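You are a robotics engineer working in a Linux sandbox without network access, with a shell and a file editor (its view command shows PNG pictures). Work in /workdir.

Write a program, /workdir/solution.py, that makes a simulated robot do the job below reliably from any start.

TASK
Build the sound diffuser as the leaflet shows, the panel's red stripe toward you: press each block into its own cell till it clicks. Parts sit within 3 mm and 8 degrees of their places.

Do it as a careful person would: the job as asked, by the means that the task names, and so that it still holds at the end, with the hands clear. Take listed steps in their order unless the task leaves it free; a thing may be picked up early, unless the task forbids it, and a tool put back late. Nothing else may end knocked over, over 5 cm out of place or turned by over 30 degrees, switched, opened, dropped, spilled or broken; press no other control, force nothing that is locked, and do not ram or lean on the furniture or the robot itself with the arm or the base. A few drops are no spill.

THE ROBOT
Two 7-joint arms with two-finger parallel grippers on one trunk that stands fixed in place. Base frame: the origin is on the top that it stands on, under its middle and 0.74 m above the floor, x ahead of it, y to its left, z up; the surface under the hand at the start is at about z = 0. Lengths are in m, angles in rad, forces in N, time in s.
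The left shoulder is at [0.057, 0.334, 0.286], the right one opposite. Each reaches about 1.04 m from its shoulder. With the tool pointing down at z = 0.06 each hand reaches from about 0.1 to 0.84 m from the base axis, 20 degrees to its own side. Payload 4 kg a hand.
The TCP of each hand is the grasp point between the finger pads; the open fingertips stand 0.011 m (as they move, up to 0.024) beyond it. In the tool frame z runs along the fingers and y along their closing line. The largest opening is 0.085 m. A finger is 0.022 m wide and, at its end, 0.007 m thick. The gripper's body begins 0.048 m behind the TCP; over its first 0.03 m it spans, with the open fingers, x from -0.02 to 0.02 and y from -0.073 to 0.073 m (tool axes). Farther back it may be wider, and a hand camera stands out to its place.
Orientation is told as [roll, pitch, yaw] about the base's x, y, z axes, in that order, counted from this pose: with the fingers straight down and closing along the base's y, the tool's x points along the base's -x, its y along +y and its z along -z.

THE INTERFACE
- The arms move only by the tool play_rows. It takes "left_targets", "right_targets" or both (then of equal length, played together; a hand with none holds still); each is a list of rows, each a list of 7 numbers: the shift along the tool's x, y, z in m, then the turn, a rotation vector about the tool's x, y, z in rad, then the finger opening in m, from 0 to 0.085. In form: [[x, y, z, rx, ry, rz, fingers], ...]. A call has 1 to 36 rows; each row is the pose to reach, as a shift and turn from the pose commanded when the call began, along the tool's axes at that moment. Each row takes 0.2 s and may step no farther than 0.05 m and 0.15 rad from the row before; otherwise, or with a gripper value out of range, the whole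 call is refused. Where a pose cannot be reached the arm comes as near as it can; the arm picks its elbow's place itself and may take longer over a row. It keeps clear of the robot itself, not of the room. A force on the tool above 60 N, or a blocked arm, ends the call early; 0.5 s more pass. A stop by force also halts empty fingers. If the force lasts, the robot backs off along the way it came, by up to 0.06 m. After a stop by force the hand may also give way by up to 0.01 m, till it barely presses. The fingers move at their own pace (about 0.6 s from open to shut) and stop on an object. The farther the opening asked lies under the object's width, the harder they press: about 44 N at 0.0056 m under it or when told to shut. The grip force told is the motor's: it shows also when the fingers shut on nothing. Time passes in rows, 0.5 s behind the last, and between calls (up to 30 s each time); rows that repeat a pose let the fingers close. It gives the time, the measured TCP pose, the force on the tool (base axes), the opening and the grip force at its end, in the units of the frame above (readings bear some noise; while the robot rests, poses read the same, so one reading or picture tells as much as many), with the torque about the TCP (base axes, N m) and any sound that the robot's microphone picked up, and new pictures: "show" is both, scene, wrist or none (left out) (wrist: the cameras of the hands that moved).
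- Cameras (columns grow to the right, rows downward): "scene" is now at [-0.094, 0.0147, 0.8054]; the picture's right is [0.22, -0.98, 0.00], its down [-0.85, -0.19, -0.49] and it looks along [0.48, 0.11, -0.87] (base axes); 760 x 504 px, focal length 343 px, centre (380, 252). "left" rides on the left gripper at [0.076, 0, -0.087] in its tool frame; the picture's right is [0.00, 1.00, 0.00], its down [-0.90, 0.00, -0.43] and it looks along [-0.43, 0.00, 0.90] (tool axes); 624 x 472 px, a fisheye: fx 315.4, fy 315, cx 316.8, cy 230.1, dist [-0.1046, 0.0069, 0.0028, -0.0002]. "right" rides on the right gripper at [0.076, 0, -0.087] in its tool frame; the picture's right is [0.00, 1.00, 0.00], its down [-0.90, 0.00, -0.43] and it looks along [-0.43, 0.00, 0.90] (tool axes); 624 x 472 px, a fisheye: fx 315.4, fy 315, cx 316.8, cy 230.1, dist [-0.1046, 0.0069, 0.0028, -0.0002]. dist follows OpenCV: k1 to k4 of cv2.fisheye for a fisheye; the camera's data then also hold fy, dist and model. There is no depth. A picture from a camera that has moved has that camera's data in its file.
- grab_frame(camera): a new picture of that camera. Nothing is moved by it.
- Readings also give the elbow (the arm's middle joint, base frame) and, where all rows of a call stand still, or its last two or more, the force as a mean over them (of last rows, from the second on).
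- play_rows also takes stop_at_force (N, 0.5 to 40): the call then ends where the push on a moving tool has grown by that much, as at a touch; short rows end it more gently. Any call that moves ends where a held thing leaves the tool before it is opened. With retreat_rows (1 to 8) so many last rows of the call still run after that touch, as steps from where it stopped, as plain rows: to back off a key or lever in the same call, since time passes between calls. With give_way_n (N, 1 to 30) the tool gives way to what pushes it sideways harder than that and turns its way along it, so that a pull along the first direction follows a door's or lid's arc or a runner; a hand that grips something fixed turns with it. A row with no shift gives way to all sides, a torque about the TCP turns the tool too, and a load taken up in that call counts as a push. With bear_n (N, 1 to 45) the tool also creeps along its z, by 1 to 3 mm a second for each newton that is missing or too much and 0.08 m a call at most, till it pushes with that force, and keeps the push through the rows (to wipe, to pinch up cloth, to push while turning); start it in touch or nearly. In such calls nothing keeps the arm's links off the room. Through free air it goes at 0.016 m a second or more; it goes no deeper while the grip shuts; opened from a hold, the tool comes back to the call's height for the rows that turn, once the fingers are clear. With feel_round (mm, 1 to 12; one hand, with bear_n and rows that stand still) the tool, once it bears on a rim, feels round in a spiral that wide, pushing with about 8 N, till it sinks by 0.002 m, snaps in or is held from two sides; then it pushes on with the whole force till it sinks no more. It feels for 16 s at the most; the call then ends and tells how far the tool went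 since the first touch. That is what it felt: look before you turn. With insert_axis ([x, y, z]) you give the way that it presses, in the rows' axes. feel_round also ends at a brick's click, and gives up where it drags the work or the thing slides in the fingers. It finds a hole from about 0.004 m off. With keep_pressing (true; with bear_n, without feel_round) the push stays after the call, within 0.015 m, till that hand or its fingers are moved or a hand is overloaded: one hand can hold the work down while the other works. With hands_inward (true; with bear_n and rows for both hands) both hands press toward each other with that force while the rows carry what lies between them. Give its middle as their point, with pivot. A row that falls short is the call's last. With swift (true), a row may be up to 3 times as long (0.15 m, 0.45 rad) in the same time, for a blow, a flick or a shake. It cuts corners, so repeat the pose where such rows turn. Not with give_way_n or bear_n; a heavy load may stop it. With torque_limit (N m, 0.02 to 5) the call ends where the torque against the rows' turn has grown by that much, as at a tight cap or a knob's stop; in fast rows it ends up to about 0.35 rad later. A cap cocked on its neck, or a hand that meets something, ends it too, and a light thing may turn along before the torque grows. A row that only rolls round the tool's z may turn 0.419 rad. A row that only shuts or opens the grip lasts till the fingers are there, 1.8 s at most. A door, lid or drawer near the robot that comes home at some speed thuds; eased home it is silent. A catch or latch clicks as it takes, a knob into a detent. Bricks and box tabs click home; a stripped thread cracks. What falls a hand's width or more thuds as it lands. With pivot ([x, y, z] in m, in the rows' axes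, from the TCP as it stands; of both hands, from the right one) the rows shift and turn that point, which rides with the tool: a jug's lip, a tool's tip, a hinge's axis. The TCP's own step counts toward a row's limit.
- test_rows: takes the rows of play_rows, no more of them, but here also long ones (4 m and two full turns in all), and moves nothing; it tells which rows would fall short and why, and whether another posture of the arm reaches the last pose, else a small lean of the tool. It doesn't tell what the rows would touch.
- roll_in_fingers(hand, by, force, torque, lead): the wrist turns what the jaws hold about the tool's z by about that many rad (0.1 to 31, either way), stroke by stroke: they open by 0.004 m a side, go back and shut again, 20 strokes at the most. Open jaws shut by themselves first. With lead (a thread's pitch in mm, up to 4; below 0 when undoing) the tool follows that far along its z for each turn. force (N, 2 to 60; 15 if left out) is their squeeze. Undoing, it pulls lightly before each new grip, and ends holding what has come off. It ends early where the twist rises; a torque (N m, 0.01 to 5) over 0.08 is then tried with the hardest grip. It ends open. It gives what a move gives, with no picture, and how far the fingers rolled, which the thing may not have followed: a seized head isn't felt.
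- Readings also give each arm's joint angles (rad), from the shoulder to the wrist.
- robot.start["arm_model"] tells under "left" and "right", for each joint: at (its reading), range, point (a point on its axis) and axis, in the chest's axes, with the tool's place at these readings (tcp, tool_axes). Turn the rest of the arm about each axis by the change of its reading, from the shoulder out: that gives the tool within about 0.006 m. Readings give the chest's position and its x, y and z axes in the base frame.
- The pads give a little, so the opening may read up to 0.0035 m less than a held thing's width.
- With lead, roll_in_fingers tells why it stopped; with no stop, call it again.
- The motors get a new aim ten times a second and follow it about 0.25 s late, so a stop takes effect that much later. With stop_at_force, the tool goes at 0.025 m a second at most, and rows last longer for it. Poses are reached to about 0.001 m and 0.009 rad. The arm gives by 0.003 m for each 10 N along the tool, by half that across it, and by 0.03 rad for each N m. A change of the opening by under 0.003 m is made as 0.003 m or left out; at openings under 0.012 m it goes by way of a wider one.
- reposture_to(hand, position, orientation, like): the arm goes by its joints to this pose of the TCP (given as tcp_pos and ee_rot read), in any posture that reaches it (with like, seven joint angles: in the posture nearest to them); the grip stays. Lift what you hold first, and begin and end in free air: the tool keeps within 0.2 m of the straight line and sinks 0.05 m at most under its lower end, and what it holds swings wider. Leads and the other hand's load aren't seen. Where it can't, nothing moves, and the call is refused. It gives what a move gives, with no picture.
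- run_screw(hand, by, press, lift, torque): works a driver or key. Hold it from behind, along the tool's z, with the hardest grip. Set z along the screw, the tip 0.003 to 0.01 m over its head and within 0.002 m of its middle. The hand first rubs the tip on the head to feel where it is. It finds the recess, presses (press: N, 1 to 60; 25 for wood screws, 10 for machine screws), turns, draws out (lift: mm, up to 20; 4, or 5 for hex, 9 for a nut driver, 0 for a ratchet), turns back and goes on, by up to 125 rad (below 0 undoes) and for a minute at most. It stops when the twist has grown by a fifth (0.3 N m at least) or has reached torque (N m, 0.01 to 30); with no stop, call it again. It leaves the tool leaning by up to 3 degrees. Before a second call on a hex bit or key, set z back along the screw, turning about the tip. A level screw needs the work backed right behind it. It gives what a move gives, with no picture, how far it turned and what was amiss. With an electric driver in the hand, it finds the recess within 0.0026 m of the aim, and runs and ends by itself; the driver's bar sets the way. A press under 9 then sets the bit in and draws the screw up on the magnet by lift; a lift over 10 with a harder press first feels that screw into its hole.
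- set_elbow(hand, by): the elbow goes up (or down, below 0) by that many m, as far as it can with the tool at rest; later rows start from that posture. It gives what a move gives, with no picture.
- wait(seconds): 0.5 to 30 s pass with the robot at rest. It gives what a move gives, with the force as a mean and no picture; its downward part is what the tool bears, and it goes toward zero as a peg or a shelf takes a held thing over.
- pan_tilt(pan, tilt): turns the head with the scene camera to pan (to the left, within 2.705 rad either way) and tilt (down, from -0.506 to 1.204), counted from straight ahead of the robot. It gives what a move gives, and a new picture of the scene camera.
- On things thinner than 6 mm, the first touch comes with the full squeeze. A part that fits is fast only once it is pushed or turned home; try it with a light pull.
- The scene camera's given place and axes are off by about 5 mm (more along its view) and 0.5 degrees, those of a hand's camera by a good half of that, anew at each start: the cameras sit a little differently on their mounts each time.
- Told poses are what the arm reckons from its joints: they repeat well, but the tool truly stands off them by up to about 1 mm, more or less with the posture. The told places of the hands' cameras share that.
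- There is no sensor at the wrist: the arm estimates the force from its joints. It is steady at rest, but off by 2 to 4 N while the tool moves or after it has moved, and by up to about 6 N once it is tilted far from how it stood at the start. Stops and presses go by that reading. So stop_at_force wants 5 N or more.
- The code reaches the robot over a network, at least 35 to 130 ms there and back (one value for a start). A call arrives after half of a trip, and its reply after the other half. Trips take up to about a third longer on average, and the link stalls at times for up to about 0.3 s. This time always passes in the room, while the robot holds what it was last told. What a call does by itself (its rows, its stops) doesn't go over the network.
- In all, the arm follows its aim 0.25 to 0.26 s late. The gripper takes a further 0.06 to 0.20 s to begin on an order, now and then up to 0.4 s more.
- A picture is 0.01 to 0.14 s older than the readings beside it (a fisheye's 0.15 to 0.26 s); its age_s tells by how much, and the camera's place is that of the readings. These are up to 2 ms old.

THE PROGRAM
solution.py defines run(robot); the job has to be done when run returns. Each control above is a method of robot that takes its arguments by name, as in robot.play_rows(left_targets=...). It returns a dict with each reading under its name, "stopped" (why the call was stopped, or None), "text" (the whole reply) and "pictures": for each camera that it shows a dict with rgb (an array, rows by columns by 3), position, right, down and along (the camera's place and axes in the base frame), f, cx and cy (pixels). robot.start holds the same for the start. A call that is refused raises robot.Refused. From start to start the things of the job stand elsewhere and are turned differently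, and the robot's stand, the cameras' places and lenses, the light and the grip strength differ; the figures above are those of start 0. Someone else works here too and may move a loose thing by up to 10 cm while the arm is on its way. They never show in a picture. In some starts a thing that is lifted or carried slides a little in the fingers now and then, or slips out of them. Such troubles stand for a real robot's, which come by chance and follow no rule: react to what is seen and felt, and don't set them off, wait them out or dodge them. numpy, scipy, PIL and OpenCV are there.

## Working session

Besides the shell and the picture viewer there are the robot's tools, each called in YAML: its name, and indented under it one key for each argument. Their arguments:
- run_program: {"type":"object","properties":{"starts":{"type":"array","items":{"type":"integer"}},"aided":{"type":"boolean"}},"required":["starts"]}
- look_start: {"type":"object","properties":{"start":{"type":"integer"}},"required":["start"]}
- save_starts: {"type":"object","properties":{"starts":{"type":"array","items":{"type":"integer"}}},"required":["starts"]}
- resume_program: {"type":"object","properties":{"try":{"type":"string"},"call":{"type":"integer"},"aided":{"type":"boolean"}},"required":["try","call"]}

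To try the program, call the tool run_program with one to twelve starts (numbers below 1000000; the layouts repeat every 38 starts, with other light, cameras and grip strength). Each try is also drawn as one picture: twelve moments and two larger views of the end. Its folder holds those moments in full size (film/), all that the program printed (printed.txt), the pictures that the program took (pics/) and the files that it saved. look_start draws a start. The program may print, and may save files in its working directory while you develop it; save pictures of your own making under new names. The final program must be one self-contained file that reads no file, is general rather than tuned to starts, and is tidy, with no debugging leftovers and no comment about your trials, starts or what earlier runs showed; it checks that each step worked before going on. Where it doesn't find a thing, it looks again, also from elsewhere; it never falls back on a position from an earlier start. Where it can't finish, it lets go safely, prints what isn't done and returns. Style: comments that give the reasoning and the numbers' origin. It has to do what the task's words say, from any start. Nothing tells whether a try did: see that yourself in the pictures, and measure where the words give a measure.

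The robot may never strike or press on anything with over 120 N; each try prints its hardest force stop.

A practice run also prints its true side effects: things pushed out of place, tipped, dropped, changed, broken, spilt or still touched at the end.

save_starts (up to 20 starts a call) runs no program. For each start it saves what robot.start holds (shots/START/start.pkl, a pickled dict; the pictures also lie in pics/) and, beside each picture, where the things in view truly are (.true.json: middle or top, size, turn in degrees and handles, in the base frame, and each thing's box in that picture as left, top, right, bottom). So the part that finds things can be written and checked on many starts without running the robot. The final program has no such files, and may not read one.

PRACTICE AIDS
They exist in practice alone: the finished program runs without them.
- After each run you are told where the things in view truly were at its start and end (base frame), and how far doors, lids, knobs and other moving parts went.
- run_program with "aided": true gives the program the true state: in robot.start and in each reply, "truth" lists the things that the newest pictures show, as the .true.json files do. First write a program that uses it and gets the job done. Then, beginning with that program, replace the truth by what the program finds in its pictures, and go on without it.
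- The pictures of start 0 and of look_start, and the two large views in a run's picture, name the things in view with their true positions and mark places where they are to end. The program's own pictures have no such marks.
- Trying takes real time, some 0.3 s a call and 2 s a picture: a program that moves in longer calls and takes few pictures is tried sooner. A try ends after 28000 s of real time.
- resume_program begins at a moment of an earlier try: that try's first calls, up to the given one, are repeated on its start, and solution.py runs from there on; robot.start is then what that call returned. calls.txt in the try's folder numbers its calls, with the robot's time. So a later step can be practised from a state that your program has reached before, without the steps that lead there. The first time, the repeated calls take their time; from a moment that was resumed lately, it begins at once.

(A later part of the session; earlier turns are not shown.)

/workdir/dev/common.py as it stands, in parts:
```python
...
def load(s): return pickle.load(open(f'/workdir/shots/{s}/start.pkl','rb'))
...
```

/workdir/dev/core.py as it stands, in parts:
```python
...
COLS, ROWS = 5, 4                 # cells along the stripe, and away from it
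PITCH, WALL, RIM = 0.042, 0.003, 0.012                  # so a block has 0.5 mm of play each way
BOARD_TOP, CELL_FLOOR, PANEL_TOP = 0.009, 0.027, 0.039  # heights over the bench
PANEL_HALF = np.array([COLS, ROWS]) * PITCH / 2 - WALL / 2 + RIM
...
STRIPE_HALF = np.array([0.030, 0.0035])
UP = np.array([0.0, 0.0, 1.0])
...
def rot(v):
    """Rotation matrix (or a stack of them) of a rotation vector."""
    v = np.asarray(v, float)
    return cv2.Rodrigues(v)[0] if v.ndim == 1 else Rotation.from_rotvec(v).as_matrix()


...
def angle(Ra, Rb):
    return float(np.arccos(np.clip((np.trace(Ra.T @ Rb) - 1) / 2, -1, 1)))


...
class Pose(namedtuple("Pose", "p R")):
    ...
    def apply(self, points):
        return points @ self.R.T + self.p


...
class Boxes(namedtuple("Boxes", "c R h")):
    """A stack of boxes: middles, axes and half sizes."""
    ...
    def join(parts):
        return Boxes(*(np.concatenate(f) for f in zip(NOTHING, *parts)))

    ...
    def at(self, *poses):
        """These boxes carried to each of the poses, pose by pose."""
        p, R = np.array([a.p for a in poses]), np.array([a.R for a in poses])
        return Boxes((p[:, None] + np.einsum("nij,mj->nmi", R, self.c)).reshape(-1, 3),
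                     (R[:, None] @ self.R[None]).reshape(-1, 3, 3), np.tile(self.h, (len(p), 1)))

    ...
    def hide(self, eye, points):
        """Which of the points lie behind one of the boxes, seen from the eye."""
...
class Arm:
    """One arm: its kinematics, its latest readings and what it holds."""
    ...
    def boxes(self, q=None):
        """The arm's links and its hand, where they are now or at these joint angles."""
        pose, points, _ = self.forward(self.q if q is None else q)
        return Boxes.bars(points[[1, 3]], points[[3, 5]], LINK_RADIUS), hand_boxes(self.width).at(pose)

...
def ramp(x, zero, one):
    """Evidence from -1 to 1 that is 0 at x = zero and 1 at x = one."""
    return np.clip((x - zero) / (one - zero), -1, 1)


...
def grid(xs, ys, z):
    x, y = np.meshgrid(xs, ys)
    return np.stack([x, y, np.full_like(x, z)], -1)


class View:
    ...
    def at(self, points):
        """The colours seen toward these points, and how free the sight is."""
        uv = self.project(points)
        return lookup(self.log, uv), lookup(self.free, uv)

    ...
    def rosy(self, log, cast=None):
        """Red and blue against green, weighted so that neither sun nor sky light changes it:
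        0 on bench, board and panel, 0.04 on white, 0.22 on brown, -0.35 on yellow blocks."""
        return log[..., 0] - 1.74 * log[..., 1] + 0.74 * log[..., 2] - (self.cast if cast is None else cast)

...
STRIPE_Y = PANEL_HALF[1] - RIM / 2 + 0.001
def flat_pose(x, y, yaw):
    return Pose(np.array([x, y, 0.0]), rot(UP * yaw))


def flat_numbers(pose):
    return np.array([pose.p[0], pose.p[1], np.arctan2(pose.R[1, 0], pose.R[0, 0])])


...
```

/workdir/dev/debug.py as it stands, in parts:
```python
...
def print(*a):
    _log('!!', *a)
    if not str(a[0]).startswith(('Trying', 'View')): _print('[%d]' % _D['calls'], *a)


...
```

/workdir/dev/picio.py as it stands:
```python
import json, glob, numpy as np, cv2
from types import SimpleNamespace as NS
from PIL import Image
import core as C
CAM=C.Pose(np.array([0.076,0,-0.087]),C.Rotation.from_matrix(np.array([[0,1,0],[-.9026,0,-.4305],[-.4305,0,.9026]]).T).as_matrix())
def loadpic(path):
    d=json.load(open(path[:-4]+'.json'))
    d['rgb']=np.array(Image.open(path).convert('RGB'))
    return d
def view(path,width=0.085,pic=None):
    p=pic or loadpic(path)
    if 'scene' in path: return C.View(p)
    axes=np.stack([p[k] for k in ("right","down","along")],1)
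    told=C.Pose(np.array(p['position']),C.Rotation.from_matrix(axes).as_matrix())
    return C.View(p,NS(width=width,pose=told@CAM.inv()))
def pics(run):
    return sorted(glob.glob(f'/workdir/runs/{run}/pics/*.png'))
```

save_starts:
  starts: [1040,1041,1042,1043,1044,1045,1046,1047,1048,1049,1050,1051,1052,1053,1054,1055,1056,1057,1058,1059]

```text
shots/1040: start.pkl, pics/000_scene.true.json, pics/000_right.true.json, pics/000_left.true.json
shots/1041: start.pkl, pics/000_scene.true.json, pics/000_right.true.json, pics/000_left.true.json
shots/1042: start.pkl, pics/000_scene.true.json, pics/000_right.true.json, pics/000_left.true.json
shots/1043: start.pkl, pics/000_scene.true.json, pics/000_right.true.json, pics/000_left.true.json
shots/1044: start.pkl, pics/000_scene.true.json, pics/000_right.true.json, pics/000_left.true.json
shots/1045: start.pkl, pics/000_scene.true.json, pics/000_right.true.json, pics/000_left.true.json
shots/1046: start.pkl, pics/000_scene.true.json, pics/000_right.true.json, pics/000_left.true.json
shots/1047: start.pkl, pics/000_scene.true.json, pics/000_right.true.json, pics/000_left.true.json
shots/1048: start.pkl, pics/000_scene.true.json, pics/000_right.true.json, pics/000_left.true.json
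shots/1049: start.pkl, pics/000_scene.true.json, pics/000_right.true.json, pics/000_left.true.json
shots/1050: start.pkl, pics/000_scene.true.json, pics/000_right.true.json, pics/000_left.true.json
shots/1051: start.pkl, pics/000_scene.true.json, pics/000_right.true.json, pics/000_left.true.json
shots/1052: start.pkl, pics/000_scene.true.json, pics/000_right.true.json, pics/000_left.true.json
shots/1053: start.pkl, pics/000_scene.true.json, pics/000_right.true.json, pics/000_left.true.json
shots/1054: start.pkl, pics/000_scene.true.json, pics/000_right.true.json, pics/000_left.true.json
shots/1055: start.pkl, pics/000_scene.true.json, pics/000_right.true.json, pics/000_left.true.json
shots/1056: start.pkl, pics/000_scene.true.json, pics/000_right.true.json, pics/000_left.true.json
shots/1057: start.pkl, pics/000_scene.true.json, pics/000_right.true.json, pics/000_left.true.json
shots/1058: start.pkl, pics/000_scene.true.json, pics/000_right.true.json, pics/000_left.true.json
shots/1059: start.pkl, pics/000_scene.true.json, pics/000_right.true.json, pics/000_left.true.json
```

save_starts:
  starts: [1060,1061,1062,1063,1064,1065,1066,1067,1068,1069,1070,1071,1072,1073,1074,1075,1076,1077,1078,1079]

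```text
shots/1060: start.pkl, pics/000_scene.true.json, pics/000_right.true.json, pics/000_left.true.json
shots/1061: start.pkl, pics/000_scene.true.json, pics/000_right.true.json, pics/000_left.true.json
shots/1062: start.pkl, pics/000_scene.true.json, pics/000_right.true.json, pics/000_left.true.json
shots/1063: start.pkl, pics/000_scene.true.json, pics/000_right.true.json, pics/000_left.true.json
shots/1064: start.pkl, pics/000_scene.true.json, pics/000_right.true.json, pics/000_left.true.json
shots/1065: start.pkl, pics/000_scene.true.json, pics/000_right.true.json, pics/000_left.true.json
shots/1066: start.pkl, pics/000_scene.true.json, pics/000_right.true.json, pics/000_left.true.json
shots/1067: start.pkl, pics/000_scene.true.json, pics/000_right.true.json, pics/000_left.true.json
shots/1068: start.pkl, pics/000_scene.true.json, pics/000_right.true.json, pics/000_left.true.json
shots/1069: start.pkl, pics/000_scene.true.json, pics/000_right.true.json, pics/000_left.true.json
shots/1070: start.pkl, pics/000_scene.true.json, pics/000_right.true.json, pics/000_left.true.json
shots/1071: start.pkl, pics/000_scene.true.json, pics/000_right.true.json, pics/000_left.true.json
shots/1072: start.pkl, pics/000_scene.true.json, pics/000_right.true.json, pics/000_left.true.json
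shots/1073: start.pkl, pics/000_scene.true.json, pics/000_right.true.json, pics/000_left.true.json
shots/1074: start.pkl, pics/000_scene.true.json, pics/000_right.true.json, pics/000_left.true.json
shots/1075: start.pkl, pics/000_scene.true.json, pics/000_right.true.json, pics/000_left.true.json
shots/1076: start.pkl, pics/000_scene.true.json, pics/000_right.true.json, pics/000_left.true.json
shots/1077: start.pkl, pics/000_scene.true.json, pics/000_right.true.json, pics/000_left.true.json
shots/1078: start.pkl, pics/000_scene.true.json, pics/000_right.true.json, pics/000_left.true.json
shots/1079: start.pkl, pics/000_scene.true.json, pics/000_right.true.json, pics/000_left.true.json
```

save_starts:
  starts: [1080,1081,1082,1083,1084,1085,1086,1087,1088,1089,1090,1091,1092,1093,1094,1095,1096,1097,1098,1099]

```text
shots/1080: start.pkl, pics/000_scene.true.json, pics/000_right.true.json, pics/000_left.true.json
shots/1081: start.pkl, pics/000_scene.true.json, pics/000_right.true.json, pics/000_left.true.json
shots/1082: start.pkl, pics/000_scene.true.json, pics/000_right.true.json, pics/000_left.true.json
shots/1083: start.pkl, pics/000_scene.true.json, pics/000_right.true.json, pics/000_left.true.json
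shots/1084: start.pkl, pics/000_scene.true.json, pics/000_right.true.json, pics/000_left.true.json
shots/1085: start.pkl, pics/000_scene.true.json, pics/000_right.true.json, pics/000_left.true.json
shots/1086: start.pkl, pics/000_scene.true.json, pics/000_right.true.json, pics/000_left.true.json
shots/1087: start.pkl, pics/000_scene.true.json, pics/000_right.true.json, pics/000_left.true.json
shots/1088: start.pkl, pics/000_scene.true.json, pics/000_right.true.json, pics/000_left.true.json
shots/1089: start.pkl, pics/000_scene.true.json, pics/000_right.true.json, pics/000_left.true.json
shots/1090: start.pkl, pics/000_scene.true.json, pics/000_right.true.json, pics/000_left.true.json
shots/1091: start.pkl, pics/000_scene.true.json, pics/000_right.true.json, pics/000_left.true.json
shots/1092: start.pkl, pics/000_scene.true.json, pics/000_right.true.json, pics/000_left.true.json
shots/1093: start.pkl, pics/000_scene.true.json, pics/000_right.true.json, pics/000_left.true.json
shots/1094: start.pkl, pics/000_scene.true.json, pics/000_right.true.json, pics/000_left.true.json
shots/1095: start.pkl, pics/000_scene.true.json, pics/000_right.true.json, pics/000_left.true.json
shots/1096: start.pkl, pics/000_scene.true.json, pics/000_right.true.json, pics/000_left.true.json
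shots/1097: start.pkl, pics/000_scene.true.json, pics/000_right.true.json, pics/000_left.true.json
shots/1098: start.pkl, pics/000_scene.true.json, pics/000_right.true.json, pics/000_left.true.json
shots/1099: start.pkl, pics/000_scene.true.json, pics/000_right.true.json, pics/000_left.true.json
```

```bash
cd /workdir/dev; sed -n 30,163p parts/60_bench.py; head -c 500 ../shots/1000/pics/000_scene.true.json | tr -d ' \n'
```

```text
class Bench:
    """The panel, the leaflet and the blocks, as last seen."""

    def __init__(self, panel):
        self.panel, self.sheet = panel, None
        self.loose, self.seated = [], {}  # Blocks; the colour in each finished cell

    def ground(self, panel_top=PANEL_TOP):
        """The board and the panel on it."""
        (bx, by), (px, py) = BOARD_HALF, PANEL_HALF
        return Boxes.spans([[-bx, bx, -by, by, 0, BOARD_TOP], [-px, px, -py, py, 0, panel_top]]).at(self.panel)

    def fixtures(self):
        """The robot's stand, and the leaflet with the stand behind it."""
        return Boxes.join([STAND] + [Boxes.spans([SHEET + [-0.06, 0.002]]).at(s) for s in [self.sheet] if s])

    def blocks(self):
        return self.loose + [Block(c, self.panel @ cell_pose(cell, c)) for cell, c in self.seated.items()]

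    def complete(self, colour):
        return list(self.seated.values()).count(colour) == COUNT[colour]

    def block_boxes(self, without=None):
        return Boxes.join(b.box() for b in self.blocks() if b is not without)

    def obstacles(self, without=None):
        """All that the hand has to keep off: also the bench's top and the cleats round the panel."""
        px, py = PANEL_HALF + 0.014
        low = Boxes.spans([[-1, 1, -1, 1, -0.1, 0],
                           [-px, px, -0.065, 0.065, 0, 0.02], [-0.065, 0.065, -py, py, 0, 0.02]])
        return Boxes.join([low.at(self.panel), self.ground(), self.fixtures(), self.block_boxes(without)])

    def over_panel(self, points, margin=0.0):
        return (np.abs(self.panel.inv().apply(points)[..., :2]) < PANEL_HALF + margin).all(-1)

    def fallen(self, block):
        """Whether the block is on the panel, or leans over it."""
        return self.over_panel(block.pose.p, 0.012) or self.over_panel(block.box().corners(), -0.002).any()

    def stands_in(self, block, cell):
        """Whether the block is in that cell; one that rests on its walls is 12 mm too high."""
        return np.linalg.norm((self.panel @ cell_pose(cell, block.colour)).p - block.pose.p) < 0.006

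    def patch(self, view, block):
        """The block's surroundings, without other blocks that are nearer or of its colour."""
        far = lambda b: np.linalg.norm(b.pose.p - view.pose.p)
        others = [b for b in self.blocks() if b is not block]
        cover = [b.box(0.001) for b in others if far(b) < far(block) or (b.colour == block.colour and b in self.loose)]
        twins = [b.box(0.001) for b in others if b.colour == block.colour]
        return Patch(view, block.colour, block.pose.p,
                     Boxes.join([self.fixtures(), view.arms] + cover), Boxes.join(twins))

    def measure(self, views, block, reach):
        """Fit the block's pose in the nearest views that show it. Tells whether it is there."""
        fallen = self.fallen(block)
        views = best_views(views, block)[:4 if fallen else 2]
        if not views:
            return False
        patches = [self.patch(view, block) for view in views]
        others = [b.box(-0.003) for b in self.blocks() if b is not block]
        # On the panel a block may rest on the walls, stand in a cell, or be caught any way round.
        tops = [PANEL_TOP, CELL_FLOOR + 0.001] if fallen else [PANEL_TOP]
        fits = [fit_resting(patches, Boxes.join([self.ground(top)] + others), block.pose, reach) for top in tops]
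        if fallen and len(views) > 1:
            caught = Block(block.colour, fit_free(patches, block.pose, reach))
            if caught.box().gaps(Boxes.join([self.ground()] + others))[0] < 0.008:  # it cannot float
                fits.append(caught.pose)
        scores = [np.mean([patch.score(pose.p[None], pose.R[None]) for patch in patches]) for pose in fits]
        handicaps = np.array([0.0, 0.0, 0.07])[:len(fits)]  # a free fit always scores a little higher
        before, block.pose = block.pose, fits[int(np.argmax(scores - handicaps))]
        block.heading *= np.round(before.R[:, 2] @ block.pose.R[:, 2])  # forgotten if it has fallen over
        seen, block.sure = max((patch.support(block) for patch in patches), key=lambda s: (min(s[0], 0.85), s[1]))
        block.seen_from = np.linalg.norm(block.pose.p - views[0].pose.p) / max(seen, 0.1)
        on_bench = BENCH_X[0] < block.pose.p[0] < BENCH_X[1] and BENCH_Y[0] < block.pose.p[1] < BENCH_Y[1]
        # Seated blocks hide much of one that has fallen among them.
        return on_bench and seen > (0.25 if fallen else 0.4) and block.sure > 1 and max(scores) > 0.5 * seen

    def tell_more(self, views, block):
        """Whether the views show the block better than it has been seen, or show that it has moved.
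        How one lies on the panel cannot be told from a single view."""
        views = best_views(views, block)
        distance = np.linalg.norm(block.pose.p - views[0].pose.p) if views else np.inf
        if distance > 0.42:  # from farther off a block is too small in the picture
            return False
        if self.fallen(block):
            return len(views) > 1
        seen, sure = self.patch(views[0], block).support(block)
        return seen > 0.7 and (sure < 1 or distance / seen < max(0.26, block.seen_from))

    def update(self, views):
        """Forget the blocks that these views show to be gone, measure anew those that they show
        well, and add those that are new."""
        self.loose[:] = [block for block in self.loose if not self.complete(block.colour)]
        for block in list(self.loose):
            if self.tell_more(views, block) and not self.measure(views, block, 0.004):
                self.loose.remove(block)
        found = [block for view in views for block in self.discover(view, views)]
        for block in found:  # once more, now that its neighbours are known
            if not self.measure(views, block, 0.004):
                self.loose.remove(block)

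    def discover(self, view, views):
        """Add the blocks that explain patches of colour not yet accounted for; gives the new ones."""
        pixel, new = 0.002, []
        xs, ys = (np.arange(max(low, c - 0.36), min(high, c + 0.36), pixel)
                  for (low, high), c in zip((BENCH_X, BENCH_Y), view.pose.p))
        if not len(xs) or not len(ys):
            return new
        places = grid(xs, ys, 0.0)
        log, free = view.at(places)
        for colour in (c for c in reversed(LENGTH) if not self.complete(c)):  # the tall ones hide the most
            blob = (view.looks(colour, log, pixel, free) > 0.05) & (free > 0.9)
            blob = cv2.morphologyEx(np.uint8(blob), cv2.MORPH_CLOSE, np.ones((3, 3))) > 0
            # Glare makes any block look white; the other colours may show in front of another block.
            known = [b.box(0.004 if b in self.loose else 0.002) for b in self.blocks() if colour in (b.colour, "white")]
            blob[blob] = ~Boxes.join([self.fixtures(), view.arms] + known).hide(view.pose.p, places[blob])
            for _ in range(8):
                depth = cv2.distanceTransform(np.pad(np.uint8(blob), 1), cv2.DIST_L2, 3)[1:-1, 1:-1]
                if depth.max() * pixel < 0.011:  # thinner than a block seen past another
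                    break
                apart = np.linalg.norm(places - places[np.unravel_index(depth.argmax(), depth.shape)], axis=2)
                middle = places[(depth > depth.max() / 2) & (apart < LENGTH[colour] / 2)].mean(0)
                blob &= apart > 0.02
                for height in (0.03, 0.06, 0.09, 0.12):  # on the bench, on the panel, on seated blocks
                    block = Block(colour, Pose(middle + (view.pose.p - middle) * height / view.pose.p[2], np.eye(3)))
                    possible = self.over_panel(block.pose.p, 0.012) == (height > PANEL_TOP)
                    if possible and self.measure(views, block, 0.012):
                        blob[blob] = ~block.box(0.004).hide(view.pose.p, places[blob])
                        self.loose.append(block)
                        new.append(block)
                        break
        return new


{"time_s":0.0,"things":[{"name":"whitediffuserblock","centre":[0.088,0.138,0.022],"size":[0.038,0.038,0.03],"yaw":-80.0,"tilt":24,"foot_top_z":[-0.001,0.044],"box":[330,328,349,347]},{"name":"whitediffuserblock","centre":[0.33,0.207,0.015],"size":[0.038,0.038,0.03],"yaw":-73.0,"tilt":0,"foot_top_z":[0.0,0.03],"box":[327,246,342,262]},{"name":"whitediffuserblock","centre":[0.264,0.236,0.015],"size":[0.038,0.038,0.03],"yaw":-59.0,"ti
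```

```bash
cd /workdir/dev && cat > t_cols.py <<'E'
from picio import *
from core import *
import pickle, os
out=[]
P=flat_pose(.42,-.01,0)
for s in sorted(map(int,os.listdir('../shots'))):
    st=pickle.load(open(f'../shots/{s}/start.pkl','rb'))
    arms=[Arm(NS(start=st),n) for n in('left','right')]
    ab=Boxes.join([b for a in arms for b in a.boxes()])
    tr={}
    for cam in('scene','left','right'):
        for t in json.load(open(f'../shots/{s}/pics/000_{cam}.true.json'))['things']: tr[tuple(t['centre'])]=t
    bb=Boxes(np.array([t['centre'] for t in tr.values()]),np.tile(np.eye(3),(len(tr),1,1)),np.array([[.02,.02,(t['foot_top_z'][1]-t['foot_top_z'][0])/2] for t in tr.values()]))
    for cam in('scene','left','right'):
        v=view(f'../shots/{s}/pics/000_{cam}.png',pic=st['pictures'][cam])
        cover=ab if cam=='scene' else Boxes.join(arms[cam=='left'].boxes())
        def col(pts,extra=True):
            pts=pts.reshape(-1,3); log,free=v.at(pts)
            ok=(free>.9)&~cover.hide(v.pose.p,pts)
            if extra: ok&=~bb._replace(h=bb.h+[.03,.03,0]).hide(v.pose.p,pts)
            return log[ok]
        r=dict(s=s,cam=cam,cast=v.cast)
        r['bench']=col(grid(np.arange(.1,.9,.01),np.arange(.17,.33,.01),0.))
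        g=grid(np.arange(-.33,.33,.01),np.arange(-.125,.125,.01),BOARD_TOP).reshape(-1,3); g=g[np.abs(g[:,0])>.15]
        r['board']=col(P.apply(g))
        r['panel']=col(P.apply(grid(np.arange(-.1,.1,.005),np.arange(-.08,.08,.005),PANEL_TOP)))
        r['blocks']=[]
        for t in tr.values():
            c=np.array([*t['centre'][:2],t['foot_top_z'][1]-.003-0.012*np.sin(np.radians(min(t['tilt'],90-t['tilt'])))*2])
            if cam!='scene' and np.linalg.norm(c-v.pose.p)>.5: continue
            l=col(c+grid(np.linspace(-.005,.005,3),np.linspace(-.005,.005,3),0.),False)
            if len(l)==9: r['blocks'].append((t['name'].split()[0],np.median(l,0),c))
        out.append(r)
pickle.dump(out,open('cols.pkl','wb'))
E
time python t_cols.py; cat > t_cols2.py <<'E'
import pickle,numpy as np
np.set_printoptions(suppress=True,linewidth=200,precision=2)
o=pickle.load(open('cols.pkl','rb'))
f=lambda l:np.stack([l[...,0]-l[...,1],l[...,2]-l[...,1],l[...,0]-1.74*l[...,1]+.74*l[...,2],np.exp(l[...,1])],-1)
q=[0,2,10,50,90,98,100]
for cams in(('scene',),('left','right')):
  print(cams)
  for k in('bench','board','panel'):
    a=np.array([np.median(f(r[k]),0) for r in o if r['cam'] in cams and len(r[k])>30])
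    print(k,len(a),*[np.percentile(a[:,i],q) for i in range(4)])
  for c in('white','yellow','teal','brown'):
    a=np.array([f(l)-[0,0,r['cast'],0] for r in o if r['cam'] in cams for n,l,_ in r['blocks'] if n==c])
    print(c,len(a),*[np.percentile(a[:,i],q) for i in range(4)])
a=sorted([(round(float(np.median(f(r['board'])[:,0])),2),r['s'],r['cam']) for r in o if len(r['board'])>30])
print(a[:8],a[-16:])
E
python t_cols2.py
```

```text
('scene',)
bench 138 [-0.08 -0.05 -0.02  0.01  0.06  0.09  0.14] [-0.17 -0.17 -0.14 -0.1  -0.06 -0.02 -0.01] [-0.12 -0.1  -0.09 -0.06 -0.03 -0.01  0.04] [123.73 131.12 140.53 170.98 195.57 210.37 227.52]
board 138 [0.08 0.1  0.13 0.17 0.23 0.29 0.31] [-0.5  -0.46 -0.41 -0.33 -0.26 -0.22 -0.19] [-0.14 -0.11 -0.1  -0.07 -0.04 -0.01  0.03] [ 90.13 102.47 117.79 156.56 185.83 204.84 221.55]
panel 138 [0.19 0.22 0.25 0.31 0.41 0.49 0.54] [-0.73 -0.71 -0.61 -0.43 -0.35 -0.3  -0.26] [-0.11 -0.08 -0.06 -0.02  0.02  0.04  0.09] [ 46.14  49.52  61.31  92.23 117.93 126.69 153.6 ]
white 679 [-0.24 -0.01  0.01  0.05  0.1   0.15  0.25] [-0.51 -0.21 -0.15 -0.1  -0.05 -0.02 -0.  ] [-0.18 -0.01  0.02  0.04  0.06  0.07  0.09] [ 74.75 133.81 169.61 211.22 245.1  258.13 258.92]
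yellow 538 [-0.36  0.16  0.22  0.28  0.35  0.42  0.55] [-1.58 -1.21 -1.06 -0.87 -0.71 -0.53 -0.11] [-0.64 -0.47 -0.41 -0.3  -0.24 -0.12 -0.04] [ 24.86  87.91 119.45 156.38 192.82 212.21 249.08]
teal 549 [-0.87 -0.75 -0.67 -0.53 -0.44 -0.35  0.11] [-0.25 -0.11 -0.08 -0.03  0.02  0.06  0.08] [-0.79 -0.69 -0.62 -0.49 -0.42 -0.35 -0.03] [ 48.32  70.04  89.28 120.6  151.56 166.94 199.35]
brown 397 [0.13 0.2  0.26 0.35 0.45 0.51 0.59] [-0.52 -0.42 -0.36 -0.25 -0.15 -0.1  -0.07] [0.06 0.17 0.2  0.23 0.26 0.28 0.32] [ 24.24  30.55  41.61  60.89  87.2  101.58 125.02]
('left', 'right')
bench 276 [-0.07 -0.05 -0.02  0.01  0.06  0.09  0.15] [-0.19 -0.15 -0.14 -0.09 -0.04 -0.02 -0.  ] [-0.11 -0.09 -0.08 -0.05 -0.02 -0.    0.05] [112.9  139.37 156.64 191.06 227.8  244.71 258.61]
board 271 [0.   0.05 0.1  0.16 0.22 0.25 0.27] [-0.47 -0.44 -0.4  -0.31 -0.24 -0.2  -0.15] [-0.17 -0.12 -0.1  -0.07 -0.04 -0.02 -0.  ] [ 94.86 120.37 139.14 181.75 224.06 240.55 257.86]
panel 276 [0.17 0.22 0.25 0.31 0.41 0.45 0.48] [-0.8  -0.68 -0.61 -0.47 -0.37 -0.32 -0.27] [-0.13 -0.1  -0.08 -0.04 -0.01  0.02  0.08] [ 42.92  58.39  71.59 106.99 138.17 151.06 174.28]
white 453 [-0.04 -0.02 -0.    0.03  0.08  0.12  0.15] [-0.2  -0.15 -0.13 -0.07 -0.01  0.    0.02] [-0.13 -0.03  0.01  0.04  0.06  0.07  0.12] [147.84 171.54 195.26 233.52 258.47 258.8  259.  ]
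yellow 323 [-0.02  0.04  0.12  0.25  0.32  0.35  0.42] [-1.31 -1.23 -1.12 -0.86 -0.54 -0.3  -0.07] [-0.58 -0.52 -0.46 -0.34 -0.18 -0.03  0.04] [109.57 125.74 141.31 176.79 224.84 242.5  258.87]
teal 397 [-0.81 -0.76 -0.69 -0.55 -0.39 -0.24 -0.13] [-0.16 -0.1  -0.08 -0.02  0.02  0.04  0.06] [-0.78 -0.72 -0.67 -0.5  -0.36 -0.2  -0.09] [ 66.74  83.89 100.81 139.1  178.36 202.91 240.65]
brown 194 [0.11 0.16 0.2  0.32 0.43 0.48 0.55] [-0.46 -0.39 -0.34 -0.22 -0.11 -0.07 -0.06] [0.13 0.13 0.17 0.21 0.24 0.27 0.32] [ 39.46  49.12  58.17  83.9  121.31 143.36 181.25]
[(0.0, 26, 'right'), (0.0, 1010, 'right'), (0.01, 1013, 'left'), (0.04, 1027, 'left'), (0.04, 1090, 'left'), (0.04, 1090, 'right'), (0.05, 26, 'left'), (0.05, 1009, 'left')] [(0.25, 1063, 'left'), (0.25, 1086, 'scene'), (0.25, 1087, 'left'), (0.25, 1092, 'left'), (0.26, 3, 'scene'), (0.26, 25, 'left'), (0.26, 28, 'left'), (0.26, 1002, 'left'), (0.26, 1029, 'scene'), (0.26, 1086, 'left'), (0.26, 1092, 'right'), (0.27, 1046, 'left'), (0.28, 1092, 'scene'), (0.3, 1002, 'scene'), (0.31, 1047, 'scene'), (0.31, 1084, 'scene')]
real	0m21.137s
user	0m19.372s
sys	0m1.418s
```

```bash
cd /workdir/dev && cat > t_cols3.py <<'E'
import pickle,numpy as np
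np.set_printoptions(suppress=True,linewidth=200,precision=2)
o=pickle.load(open('cols.pkl','rb'))
f=lambda l:np.stack([l[...,0]-l[...,1],l[...,2]-l[...,1],l[...,0]-1.74*l[...,1]+.74*l[...,2]],-1)
q=[0,2,10,50,90,98,100]
for cams in(('scene',),('left','right')):
  print(cams)
  R=[r for r in o if r['cam'] in cams]
  for r in R: r['wb']=np.median(f(r['bench']),0)
  for k in('board','panel'):
    a=np.array([np.median(f(r[k]),0)-r['wb'] for r in R if len(r[k])>30])
    print(k,len(a),*[np.percentile(a[:,i],q) for i in range(3)])
  for c in('white','yellow','teal','brown'):
    a=np.array([f(l)-r['wb'] for r in R for n,l,_ in r['blocks'] if n==c])
    print(c,len(a),*[np.percentile(a[:,i],q) for i in range(3)])
  a=sorted([(round(float(r['wb'][0]-r['wb'][1]),2),r['s'],r['cam']) for r in R]); print(a[:8],a[-8:])
E
python t_cols3.py; cat > t_wb.py <<'E'
from picio import *
from core import *
import sys
np.set_printoptions(suppress=True,linewidth=200,precision=3)
P=flat_pose(.42,-.01,0)
for run in sys.argv[1:]:
  for cam in('left','right'):
    a=[]
    for f in [f for f in pics(run) if cam in f][:40]:
        v=view(f)
        g=grid(np.arange(.1,.9,.01),np.arange(-.33,.33,.01),0.).reshape(-1,3); g=g[(g[:,1]>.15)|((g[:,1]<-.17)&(g[:,0]<.45))]
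        log,free=v.at(g); log=log[free>.9]
        if len(log)>50: a.append([*np.median(log[:,[0,2]]-log[:,[1]],0),v.cast])
    a=np.array(a); print(run,cam,len(a),np.median(a,0),a.std(0))
E
python t_wb.py 016_start71 016_start75 017_start81 017_start82 017_start79
```

```text
('scene',)
board 138 [0.09 0.12 0.14 0.16 0.2  0.22 0.26] [-0.36 -0.32 -0.29 -0.22 -0.19 -0.18 -0.16] [-0.06 -0.03 -0.02 -0.01  0.    0.01  0.01]
panel 138 [0.22 0.24 0.25 0.29 0.4  0.44 0.48] [-0.62 -0.57 -0.51 -0.32 -0.27 -0.25 -0.22] [-0.02  0.01  0.02  0.05  0.06  0.07  0.08]
white 679 [-0.23 -0.03  0.01  0.04  0.06  0.09  0.27] [-0.39 -0.1  -0.03 -0.    0.03  0.06  0.09] [-0.18 -0.01  0.02  0.04  0.05  0.07  0.08]
yellow 538 [-0.34  0.12  0.22  0.27  0.32  0.4   0.55] [-1.47 -1.1  -0.96 -0.77 -0.64 -0.42 -0.04] [-0.64 -0.48 -0.41 -0.3  -0.24 -0.12 -0.03]
teal 549 [-0.87 -0.73 -0.67 -0.55 -0.47 -0.4   0.08] [-0.15  0.02  0.05  0.07  0.09  0.1   0.12] [-0.79 -0.69 -0.62 -0.49 -0.42 -0.35 -0.03]
brown 397 [0.09 0.21 0.26 0.34 0.42 0.48 0.53] [-0.41 -0.29 -0.24 -0.15 -0.08 -0.05  0.07] [0.06 0.17 0.19 0.23 0.26 0.28 0.32]
[(-0.07, 1001, 'scene'), (-0.04, 1031, 'scene'), (-0.02, 6, 'scene'), (-0.01, 30, 'scene'), (0.0, 1080, 'scene'), (0.01, 1027, 'scene'), (0.01, 1039, 'scene'), (0.02, 12, 'scene')] [(0.23, 1061, 'scene'), (0.24, 1029, 'scene'), (0.24, 1084, 'scene'), (0.25, 1017, 'scene'), (0.26, 1057, 'scene'), (0.26, 1092, 'scene'), (0.27, 1013, 'scene'), (0.28, 1047, 'scene')]
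('left', 'right')
board 271 [-0.02  0.04  0.1   0.15  0.19  0.21  0.22] [-0.34 -0.31 -0.28 -0.22 -0.17 -0.15 -0.11] [-0.14 -0.09 -0.04 -0.02 -0.01  0.    0.01]
panel 276 [0.22 0.23 0.25 0.3  0.37 0.41 0.45] [-0.66 -0.57 -0.5  -0.39 -0.3  -0.27 -0.25] [-0.08 -0.03 -0.01  0.01  0.04  0.05  0.06]
white 453 [-0.15 -0.07 -0.03  0.03  0.05  0.06  0.08] [-0.04 -0.02 -0.01  0.01  0.06  0.1   0.14] [-0.14 -0.04  0.01  0.04  0.05  0.06  0.11]
yellow 323 [-0.04  0.    0.11  0.25  0.29  0.31  0.35] [-1.23 -1.11 -1.01 -0.77 -0.45 -0.22 -0.03] [-0.58 -0.53 -0.47 -0.35 -0.18 -0.04  0.03]
teal 397 [-0.83 -0.77 -0.72 -0.55 -0.41 -0.26 -0.18] [-0.03  0.01  0.04  0.06  0.08  0.1   0.12] [-0.79 -0.73 -0.68 -0.51 -0.36 -0.2  -0.1 ]
brown 194 [0.11 0.13 0.21 0.3  0.4  0.44 0.5 ] [-0.27 -0.25 -0.23 -0.13 -0.05  0.    0.02] [0.12 0.13 0.17 0.2  0.24 0.27 0.31]
[(-0.05, 1001, 'right'), (-0.04, 1, 'left'), (-0.04, 1027, 'left'), (-0.02, 1005, 'left'), (-0.02, 1064, 'right'), (-0.01, 1, 'right'), (-0.01, 20, 'left'), (-0.01, 1000, 'right')] [(0.23, 1087, 'left'), (0.24, 1011, 'left'), (0.24, 1046, 'left'), (0.25, 1057, 'left'), (0.26, 1017, 'left'), (0.27, 1016, 'left'), (0.27, 1063, 'left'), (0.3, 1031, 'right')]
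016_start71 left 40 [ 0.037 -0.163 -0.094] [0.004 0.019 0.009]
016_start71 right 40 [ 0.041 -0.115 -0.048] [0.003 0.01  0.009]
016_start75 left 40 [ 0.038 -0.095 -0.039] [0.007 0.012 0.006]
016_start75 right 36 [ 0.044 -0.127 -0.052] [0.01  0.01  0.007]
017_start81 left 16 [ 0.011 -0.074 -0.044] [0.019 0.014 0.006]
017_start81 right 12 [ 0.002 -0.064 -0.036] [0.016 0.012 0.005]
017_start82 left 40 [ 0.053 -0.134 -0.054] [0.13  0.018 0.007]
017_start82 right 35 [ 0.046 -0.131 -0.052] [0.017 0.012 0.014]
017_start79 left 40 [-0.024 -0.086 -0.092] [0.004 0.01  0.007]
017_start79 right 40 [-0.    -0.099 -0.074] [0.033 0.099 0.008]
```

```bash
cd /workdir/dev && rm -rf parts_016 && cp -r parts parts_016 && cp core.py core_016.py && cat > t_fp.py <<'E'
from picio import *
from core import *
import sys,os,time
def fp(view, near=None):
    if near is None:
        pixel, middle, half, yaws = 0.002, np.array([0.45, 0.0]), 0.42, np.arange(0, 2 * np.pi, 0.04)
    else:
        pixel, middle, half, yaws = 0.001, near.p[:2], 0.17, flat_numbers(near)[2] + np.arange(-0.08, 0.081, 0.01)
    steps = np.arange(-half, half, pixel)
    log, free = view.at(grid(middle[0] + steps, middle[1] + steps, PANEL_TOP))
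    seen = free > 0.9
    def ridge(image, full):
        window = np.ones((int(0.016 / pixel) | 1,) * 2, np.uint8)
        return np.clip(cv2.morphologyEx(np.float32(image), cv2.MORPH_TOPHAT, window) / full, 0, 1)
    light = log[..., 1] - cv2.GaussianBlur(log[..., 1], (0, 0), 0.004 / pixel)
    image = np.dstack([ramp(light, 0.0, 0.1), ridge(view.rosy(log), 0.3)]) * seen[..., None]
    steps_in = np.arange(-0.148, 0.148, pixel)
    res=[]
    for yaw in yaws:
        xy = (grid(steps_in, steps_in, 0.0) @ rot(UP * yaw))[..., :2]
        out = (np.abs(xy) - PANEL_HALF).max(-1)
        stripe = (np.abs(xy - [0, STRIPE_Y]) < STRIPE_HALF).all(-1)
        off_wall = np.abs((xy / PITCH + np.array([COLS, ROWS]) / 2 + 0.5) % 1 - 0.5).min(-1) * PITCH
        mean = lambda mask: mask / max(mask.sum(), 1)
        template = np.dstack([mean((out < -RIM - 0.003) & (off_wall < WALL / 2)), mean(stripe)]).astype(np.float32)
        parts=[cv2.matchTemplate(np.float32(image[...,k]),template[...,k].copy(),cv2.TM_CCORR) for k in range(2)]
        m=parts[0]+parts[1]
        _, score, _, at = cv2.minMaxLoc(m)
        res.append((score,flat_pose(*(middle + steps[list(at)] - steps_in[0]), yaw),[p[at[1],at[0]] for p in parts]))
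    res.sort(key=lambda r:-r[0])
    other=[r for r in res if angle(r[1].R,res[0][1].R)>.3 or np.linalg.norm(r[1].p-res[0][1].p)>.02]
    return res[0],(other[0][0] if other else 0)
if __name__=='__main__':
  fs=[f'../shots/{s}/pics/000_scene.png' for s in sorted(map(int,os.listdir('../shots')))]
  fs+=[g[-1] for g in ([f for f in pics(r) if 'scene' in f][:3] for r in sorted(os.listdir('../runs')) if r>'012') if g]
  k=int(sys.argv[1]); out=[]
  for f in fs[k::2]:
    t=time.time(); (s,P,parts),o=fp(view(f)); n=flat_numbers(P)
    out.append((f,s,*parts,o,*n))
    if abs(n[0]-.42)>.02 or abs(n[1]+.01)>.02 or abs(n[2])>.08 or s-o<.3: print(f[-36:],np.round(out[-1][1:],2),flush=True)
  a=np.array([o[1:] for o in out]); print(np.percentile(a,[0,2,10,50,90,100],axis=0).round(3),time.time()-t)
E
export OMP_NUM_THREADS=1 OPENBLAS_NUM_THREADS=1; (timeout 560 python t_fp.py 0 > f0.log 2>&1 &  timeout 560 python t_fp.py 1 > f1.log 2>&1; wait); cat f0.log f1.log | cut -c1-150
```

```text
../shots/28/pics/000_scene.png [ 1.83  0.86  0.97  1.02  0.44 -0.01 -0.  ]
../shots/34/pics/000_scene.png [ 1.65  0.78  0.88  0.96  0.44  0.   -0.  ]
[[ 1.393  0.494  0.819  0.868  0.404 -0.022 -0.003]
 [ 1.527  0.648  0.825  0.878  0.408 -0.018 -0.003]
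 [ 1.63   0.71   0.885  0.92   0.412 -0.014 -0.003]
 [ 1.742  0.812  0.941  0.997  0.424 -0.008  0.   ]
 [ 1.874  0.905  0.985  1.222  0.432  0.     0.   ]
 [ 1.946  0.961  0.994  1.435  0.44   0.006  0.   ]] 0.8543171882629395
../shots/1013/pics/000_scene.png [ 1.81  0.87  0.93  1.52  0.43 -0.01  0.  ]
../shots/1025/pics/000_scene.png [ 1.75  0.81  0.94  0.95  0.44 -0.01  0.  ]
[[ 1.399  0.568  0.793  0.842  0.408 -0.022 -0.003]
 [ 1.498  0.6    0.818  0.884  0.408 -0.019 -0.003]
 [ 1.617  0.72   0.874  0.924  0.414 -0.014 -0.003]
 [ 1.764  0.822  0.933  0.986  0.424 -0.008  0.   ]
 [ 1.862  0.896  0.982  1.148  0.43  -0.002  0.   ]
 [ 1.917  0.932  0.994  1.515  0.44   0.008  0.   ]] 0.8535573482513428
```

```bash
cd /workdir/dev && cat t_surv4.py; cat t_cal.py | head -60; cat debug.py
```

```text
"""first survey of each run: found vs truth"""
from dbgio import *
import sys,glob,time
for run in sys.argv[1:]:
    MM=metas(run); M=[m for m in MM if m['tag'] in('calib','survey') and m['state']['surveys']==0]; later=[m for m in MM if m['call']>M[-1]['call']][0]['state']
    B=mkbench(M[-1]); B.sheet=Pose(*later['sheet']); V=[mkview(m,later['arms'][m['arm']=='right']['err']) for m in M]
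    t0=time.process_time(); B.update(V)
    T={tuple(np.round(t['centre'],2)):t for m in M for t in m['truth'] if 'block' in t['name']}
    E=[];out=[];used=set()
    for t in T.values():
        c=np.array(t['centre']); col=t['name'].split()[0]; K=[k for k in B.loose if k.colour==col and np.linalg.norm(k.pose.p-c)<.012]
        if K: E.append(np.linalg.norm(K[0].pose.p-c)*1e3); used.add(K[0])
        else: out.append('MISS %s %s'%(col,c*1e3))
    out+=['EXTRA %s %s %.1f'%(k.colour,k.pose.p*1e3,k.sure) for k in B.loose if k not in used]
    print(run,len(T),len(B.loose),'err med %.1f max %.1f'%(np.median(E),max(E)),'cpu %.0f'%(time.process_time()-t0),*out,flush=True)
from dbgio import *
import sys
def truthof(m,colour,p):
    T=[t for t in m['truth'] if colour in t['name']]
    t=min(T,key=lambda t:np.linalg.norm(p-t['centre'])) if T else None
    return t if t and np.linalg.norm(p-t['centre'])<.02 else None
if __name__=='__main__':
 for run in sys.argv[1:]:
  M=metas(run)
  for n in('left','right'):
    C=[m for m in M if m['tag']=='calib' and m['arm']==n]; V=[mkview(m,np.zeros(6)) for m in C]
    e,pn,miss=calibrate(V,Pose(*C[0]['state']['panel'])); print(run,n,e*1e3,flat_numbers(pn)*[1e3,1e3,57.3],'miss %.2f'%miss)
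    for m in M:
        if m['tag']=='load' and m['arm']==n:
            v=mkview(m,e); a=armof(m); P=Pose(*a['pose']); b=Block(a['held'][0],Pose(*a['held'][1])); f=fit_held(v,P,b); t=truthof(m,b.colour,(P@b.pose).p)
            B=mkbench(m); q=fit_panel(v,pn,Boxes.join([v.arms,B.block_boxes()])) if B.over_panel(P.p) else None
            if t and f: print('   ',m['call'],b.colour,t['tilt'],'prior',(b.pose.p-P.inv().apply(np.array(t['centre'])))*1e3,'fit',(f.p-P.inv().apply(np.array(t['centre'])))*1e3,'' if q is None else flat_numbers(q)*[1e3,1e3,57.3])


# ================================================================ DEBUG (not in the final file)
import pickle as _pk, time as _time, traceback as _tb
np.set_printoptions(precision=1, suppress=True, linewidth=170)
_T0 = _time.time()
_D = dict(calls=0, t=0.0, meta=[], states={}, truth=[], last=None)


class _Proxy:
    def __init__(s, r):
        s._r, s.start, s.Refused = r, r.start, r.Refused

    def __getattr__(s, k):
        f = getattr(s._r, k)

        def g(**kw):
            try:
                r = f(**kw)
            except s.Refused as e:
                print('   REFUSED', k, e)
                raise
            _D['calls'] += 1; _D['t'] = r.get('t', _D['t']); _D['last'] = r
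            if k == 'grab_frame':
                _D['truth'] = r.get('truth') or []; _D['pic'] = r['pictures'][kw['camera']]
            if r.get('stopped') or r.get('heard') or k == 'reposture_to' or 'feel_round' in kw:
                n = 'left' if 'left_targets' in kw or kw.get('hand') == 'left' else 'right'
                _log('  ', k.replace('play_rows', ''), n[0], 'feel' if 'feel_round' in kw else kw.get('stop_at_force', ''), np.array(r[n + '_tcp_pos']) * 1e3,
                     'F', np.array(r[n + '_ft_force']), 'w %.1f g %.0f' % (r[n + '_gripper_width'] * 1e3, r[n + '_grip_force']), r.get('heard') or '', str(r.get('stopped')).split('): ')[-1].replace('the force on the tool changed', 'touch')[:60])
            return r
        return g


def _log(*a):
    with open('log.txt', 'a') as f: _print('[%d %.0f]' % (_D['calls'], _D['t']), *a, file=f)


_print = print


def print(*a):
    _log('!!', *a)
    if not str(a[0]).startswith(('Trying', 'View')): _print('[%d]' % _D['calls'], *a)


def _err(colour, p):
    T = [np.array(t['centre']) for t in _D['truth'] if colour in t['name'] and 'centre' in t]
    return (p - min(T, key=lambda c: np.linalg.norm(c - p))) * 1e3 if T else None


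def _tilt(colour, p):
    T = [t for t in _D['truth'] if colour in t['name'] and np.linalg.norm(p - t['centre']) < 0.015]
    return 'tilt %d' % T[0]['tilt'] if T else ''


def _state(s):
    b = s.bench
    return dict(panel=b and tuple(b.panel), sheet=b and b.sheet and tuple(b.sheet), seated=b and dict(b.seated),
                loose=b and [(k.colour, tuple(k.pose), (k.seen_from, k.heading, k.sure)) for k in b.loose], plan=dict(s.plan), surveys=s.surveys,
                parked=[a.name for a in s.parked], vain=[tuple(v) for v in s.vain],
                arms=[dict(pose=tuple(a.pose), q=a.q, width=a.width, opening=a.opening, err=a.camera_error,
                           held=a.held and (a.held.colour, tuple(a.held.pose), a.held.heading)) for a in s.arms])


def _dump():
    _pk.dump(dict(meta=_D['meta'], states=_D['states'], model=_D['model']), open('dbg.pkl', 'wb'))


class _Stop(Exception):
    pass


_B = Builder


class Builder(_B):
    def picture(s, arm):
        v = super().picture(arm)
        _D['meta'].append(dict(call=_D['calls'], arm=arm.name, lens=v.lens, jpg=cv2.imencode('.png', _D['pic']['rgb'])[1], truth=_D['truth'], state=_state(s), tag=_D.get('tag')))
        return v

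    def calibrate(s, arm):
        _D['tag'] = 'calib'; v = super().calibrate(arm); _D['tag'] = 'survey'
        _log('calibrated', arm.name, arm.camera_error * 1e3, flat_numbers(s.bench.panel) * [1e3, 1e3, 57.3]); return v

    def survey(s):
        _D['tag'] = 'survey'; super().survey()
        _log('survey', s.surveys, 'plan', bool(s.plan), [sum(b.colour == c for b in s.bench.blocks()) for c in COUNT], 'cpu %.0f' % _time.process_time())

    def look_round_panel(s):
        _D['tag'] = 'round'; super().look_round_panel()
        _log('round', len(s.around), [(b.colour, b.pose.p * 1e3, _err(b.colour, b.pose.p), round(float(np.degrees(np.arccos(min(1, abs(b.pose.R[2, 2])))))), _tilt(b.colour, b.pose.p)) for b in s.bench.loose if s.bench.fallen(b)], [sum(b.colour == c for b in s.bench.blocks()) for c in COUNT])
        _D['tag'] = 'hover'

    def fetch(s, colour):
        _D['states'][_D['calls']] = _state(s); _D['tag'] = 'hover'
        if len(_D['states']) % 4 == 0: _dump()
        if len(s.bench.seated) >= STOP_SEATED or _D['t'] > STOP_T: raise _Stop()
        _log('fetch', colour, [sum(b.colour == c for b in s.bench.blocks()) for c in COUNT])
        return super().fetch(colour)

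    def take(s, arm, g):
        _log(' take', arm.name, g.block.colour, g.block.pose.p * 1e3, 'err', _err(g.block.colour, g.block.pose.p), 'h%d cost %.1f sure %.1f head %.1f lean %.0f' % (g.handlings, g.cost, g.block.sure, -g.block.heading * np.sign(g.block.pose.R[:, 2] @ g.pose.R[:, 2]), np.degrees(np.arccos(min(1, -g.pose.R[2, 2])))))
        try: super().take(arm, g)
        except Failed:
            _log('  take failed w %.1f' % (arm.width * 1e3), 'off', (arm.pose.p - g.pose.p) * 1e3, 'opening %.0f' % (g.opening * 1e3)); raise

    def check_load(s, arm):
        before = arm.held.pose; _D['tag'] = 'load'
        v = super().check_load(arm); p = arm.held.pose
        _log('  load', 'FIT NONE' if p is before else '', 'shift', (p.p - before.p) * 1e3, 'turn %.1f' % np.degrees(angle(p.R, before.R)), 'err', _err(arm.held.colour, (arm.pose @ p).p), 'w %.1f' % (arm.width * 1e3), 'head %.1f' % (-arm.held.heading * np.sign(p.R[2, 2])), _tilt(arm.held.colour, (arm.pose @ p).p))
        return v

    def lower_into(s, arm, seat, rise):
        r = super().lower_into(arm, seat, rise)
        _log('  lowered', r, 'click', arm.clicked, 'off seat', (arm.pose.p - seat.p) * 1e3, 'block at', (seat @ arm.held.pose).p * 1e3)
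        return r

    def park(s, arm):
        if arm not in s.parked: _log('  park', arm.name, arm.q)
        super().park(arm)

    def move(s, arm, poses, **o):
        if DROP and arm.held and 'stop_at_force' not in o and len(poses) > 3 and _rng.random() < DROP and _D.get(arm.held.colour, 0) < 2:
            _D[arm.held.colour] = _D.get(arm.held.colour, 0) + 1; k = _rng.integers(1, len(poses))
            s.parked.discard(arm); arm.play(poses[:k + 1]); _log('  TEST DROP', arm.held.colour, (arm.pose @ arm.held.pose).p * 1e3)
            w = arm.width
            arm.play(poses[k + 1:k + 4], opening=min(OPEN, w + 0.008), hold=1); arm.play([], opening=w - 0.008, hold=2); arm.held = None
            raise Failed('test drop')
        return super().move(arm, poses, **o)

    def put_down(s, arm, depth):
        super().put_down(arm, depth); b = s.bench.loose[-1]
        _log(' set down', b.pose.p * 1e3, 'up' if abs(b.pose.R[2, 2]) > .7 else 'lying')


def run(robot):
    st = None
    if RESUME:
        d = _pk.load(open('/workdir/runs/%s/dbg.pkl' % RESUME[0], 'rb')); st = d['states'][RESUME[1]]
        robot.start['arm_model'] = d['model']; _D['calls'] = RESUME[1]
    _D['model'] = robot.start['arm_model']
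    global _rng; _rng = np.random.default_rng(int(robot.start['pictures']['scene']['rgb'].sum()))
    b = Builder(_Proxy(robot))
    try:
        if st:
            b.bench = Bench(Pose(*st['panel'])); b.bench.sheet = Pose(*st['sheet']); b.bench.seated = st['seated']
            for c, p, f in st['loose']:
                b.bench.loose.append(Block(c, Pose(*p))); k = b.bench.loose[-1]; k.seen_from, k.heading, k.sure = f
            b.plan, b.surveys, b.vain = st['plan'], st['surveys'], [Pose(*v) for v in st['vain']]
            b.parked = {a for a in b.arms if a.name in st['parked']}
            for a, x in zip(b.arms, st['arms']): a.camera_error, a.opening = x['err'], x['opening']
            for colour in LENGTH: b.fill(colour)
        else:
            b.build()
    except (Failed, robot.Refused) as e:
        print('Stopped:', e)
    except _Stop:
        print('debug stop')
    except Exception:
        print(_tb.format_exc()[-1500:])
    _dump()
    b.finish()
    _log('end; cpu %.0f' % _time.process_time(), 'wall %.0f' % (_time.time() - _T0))
```

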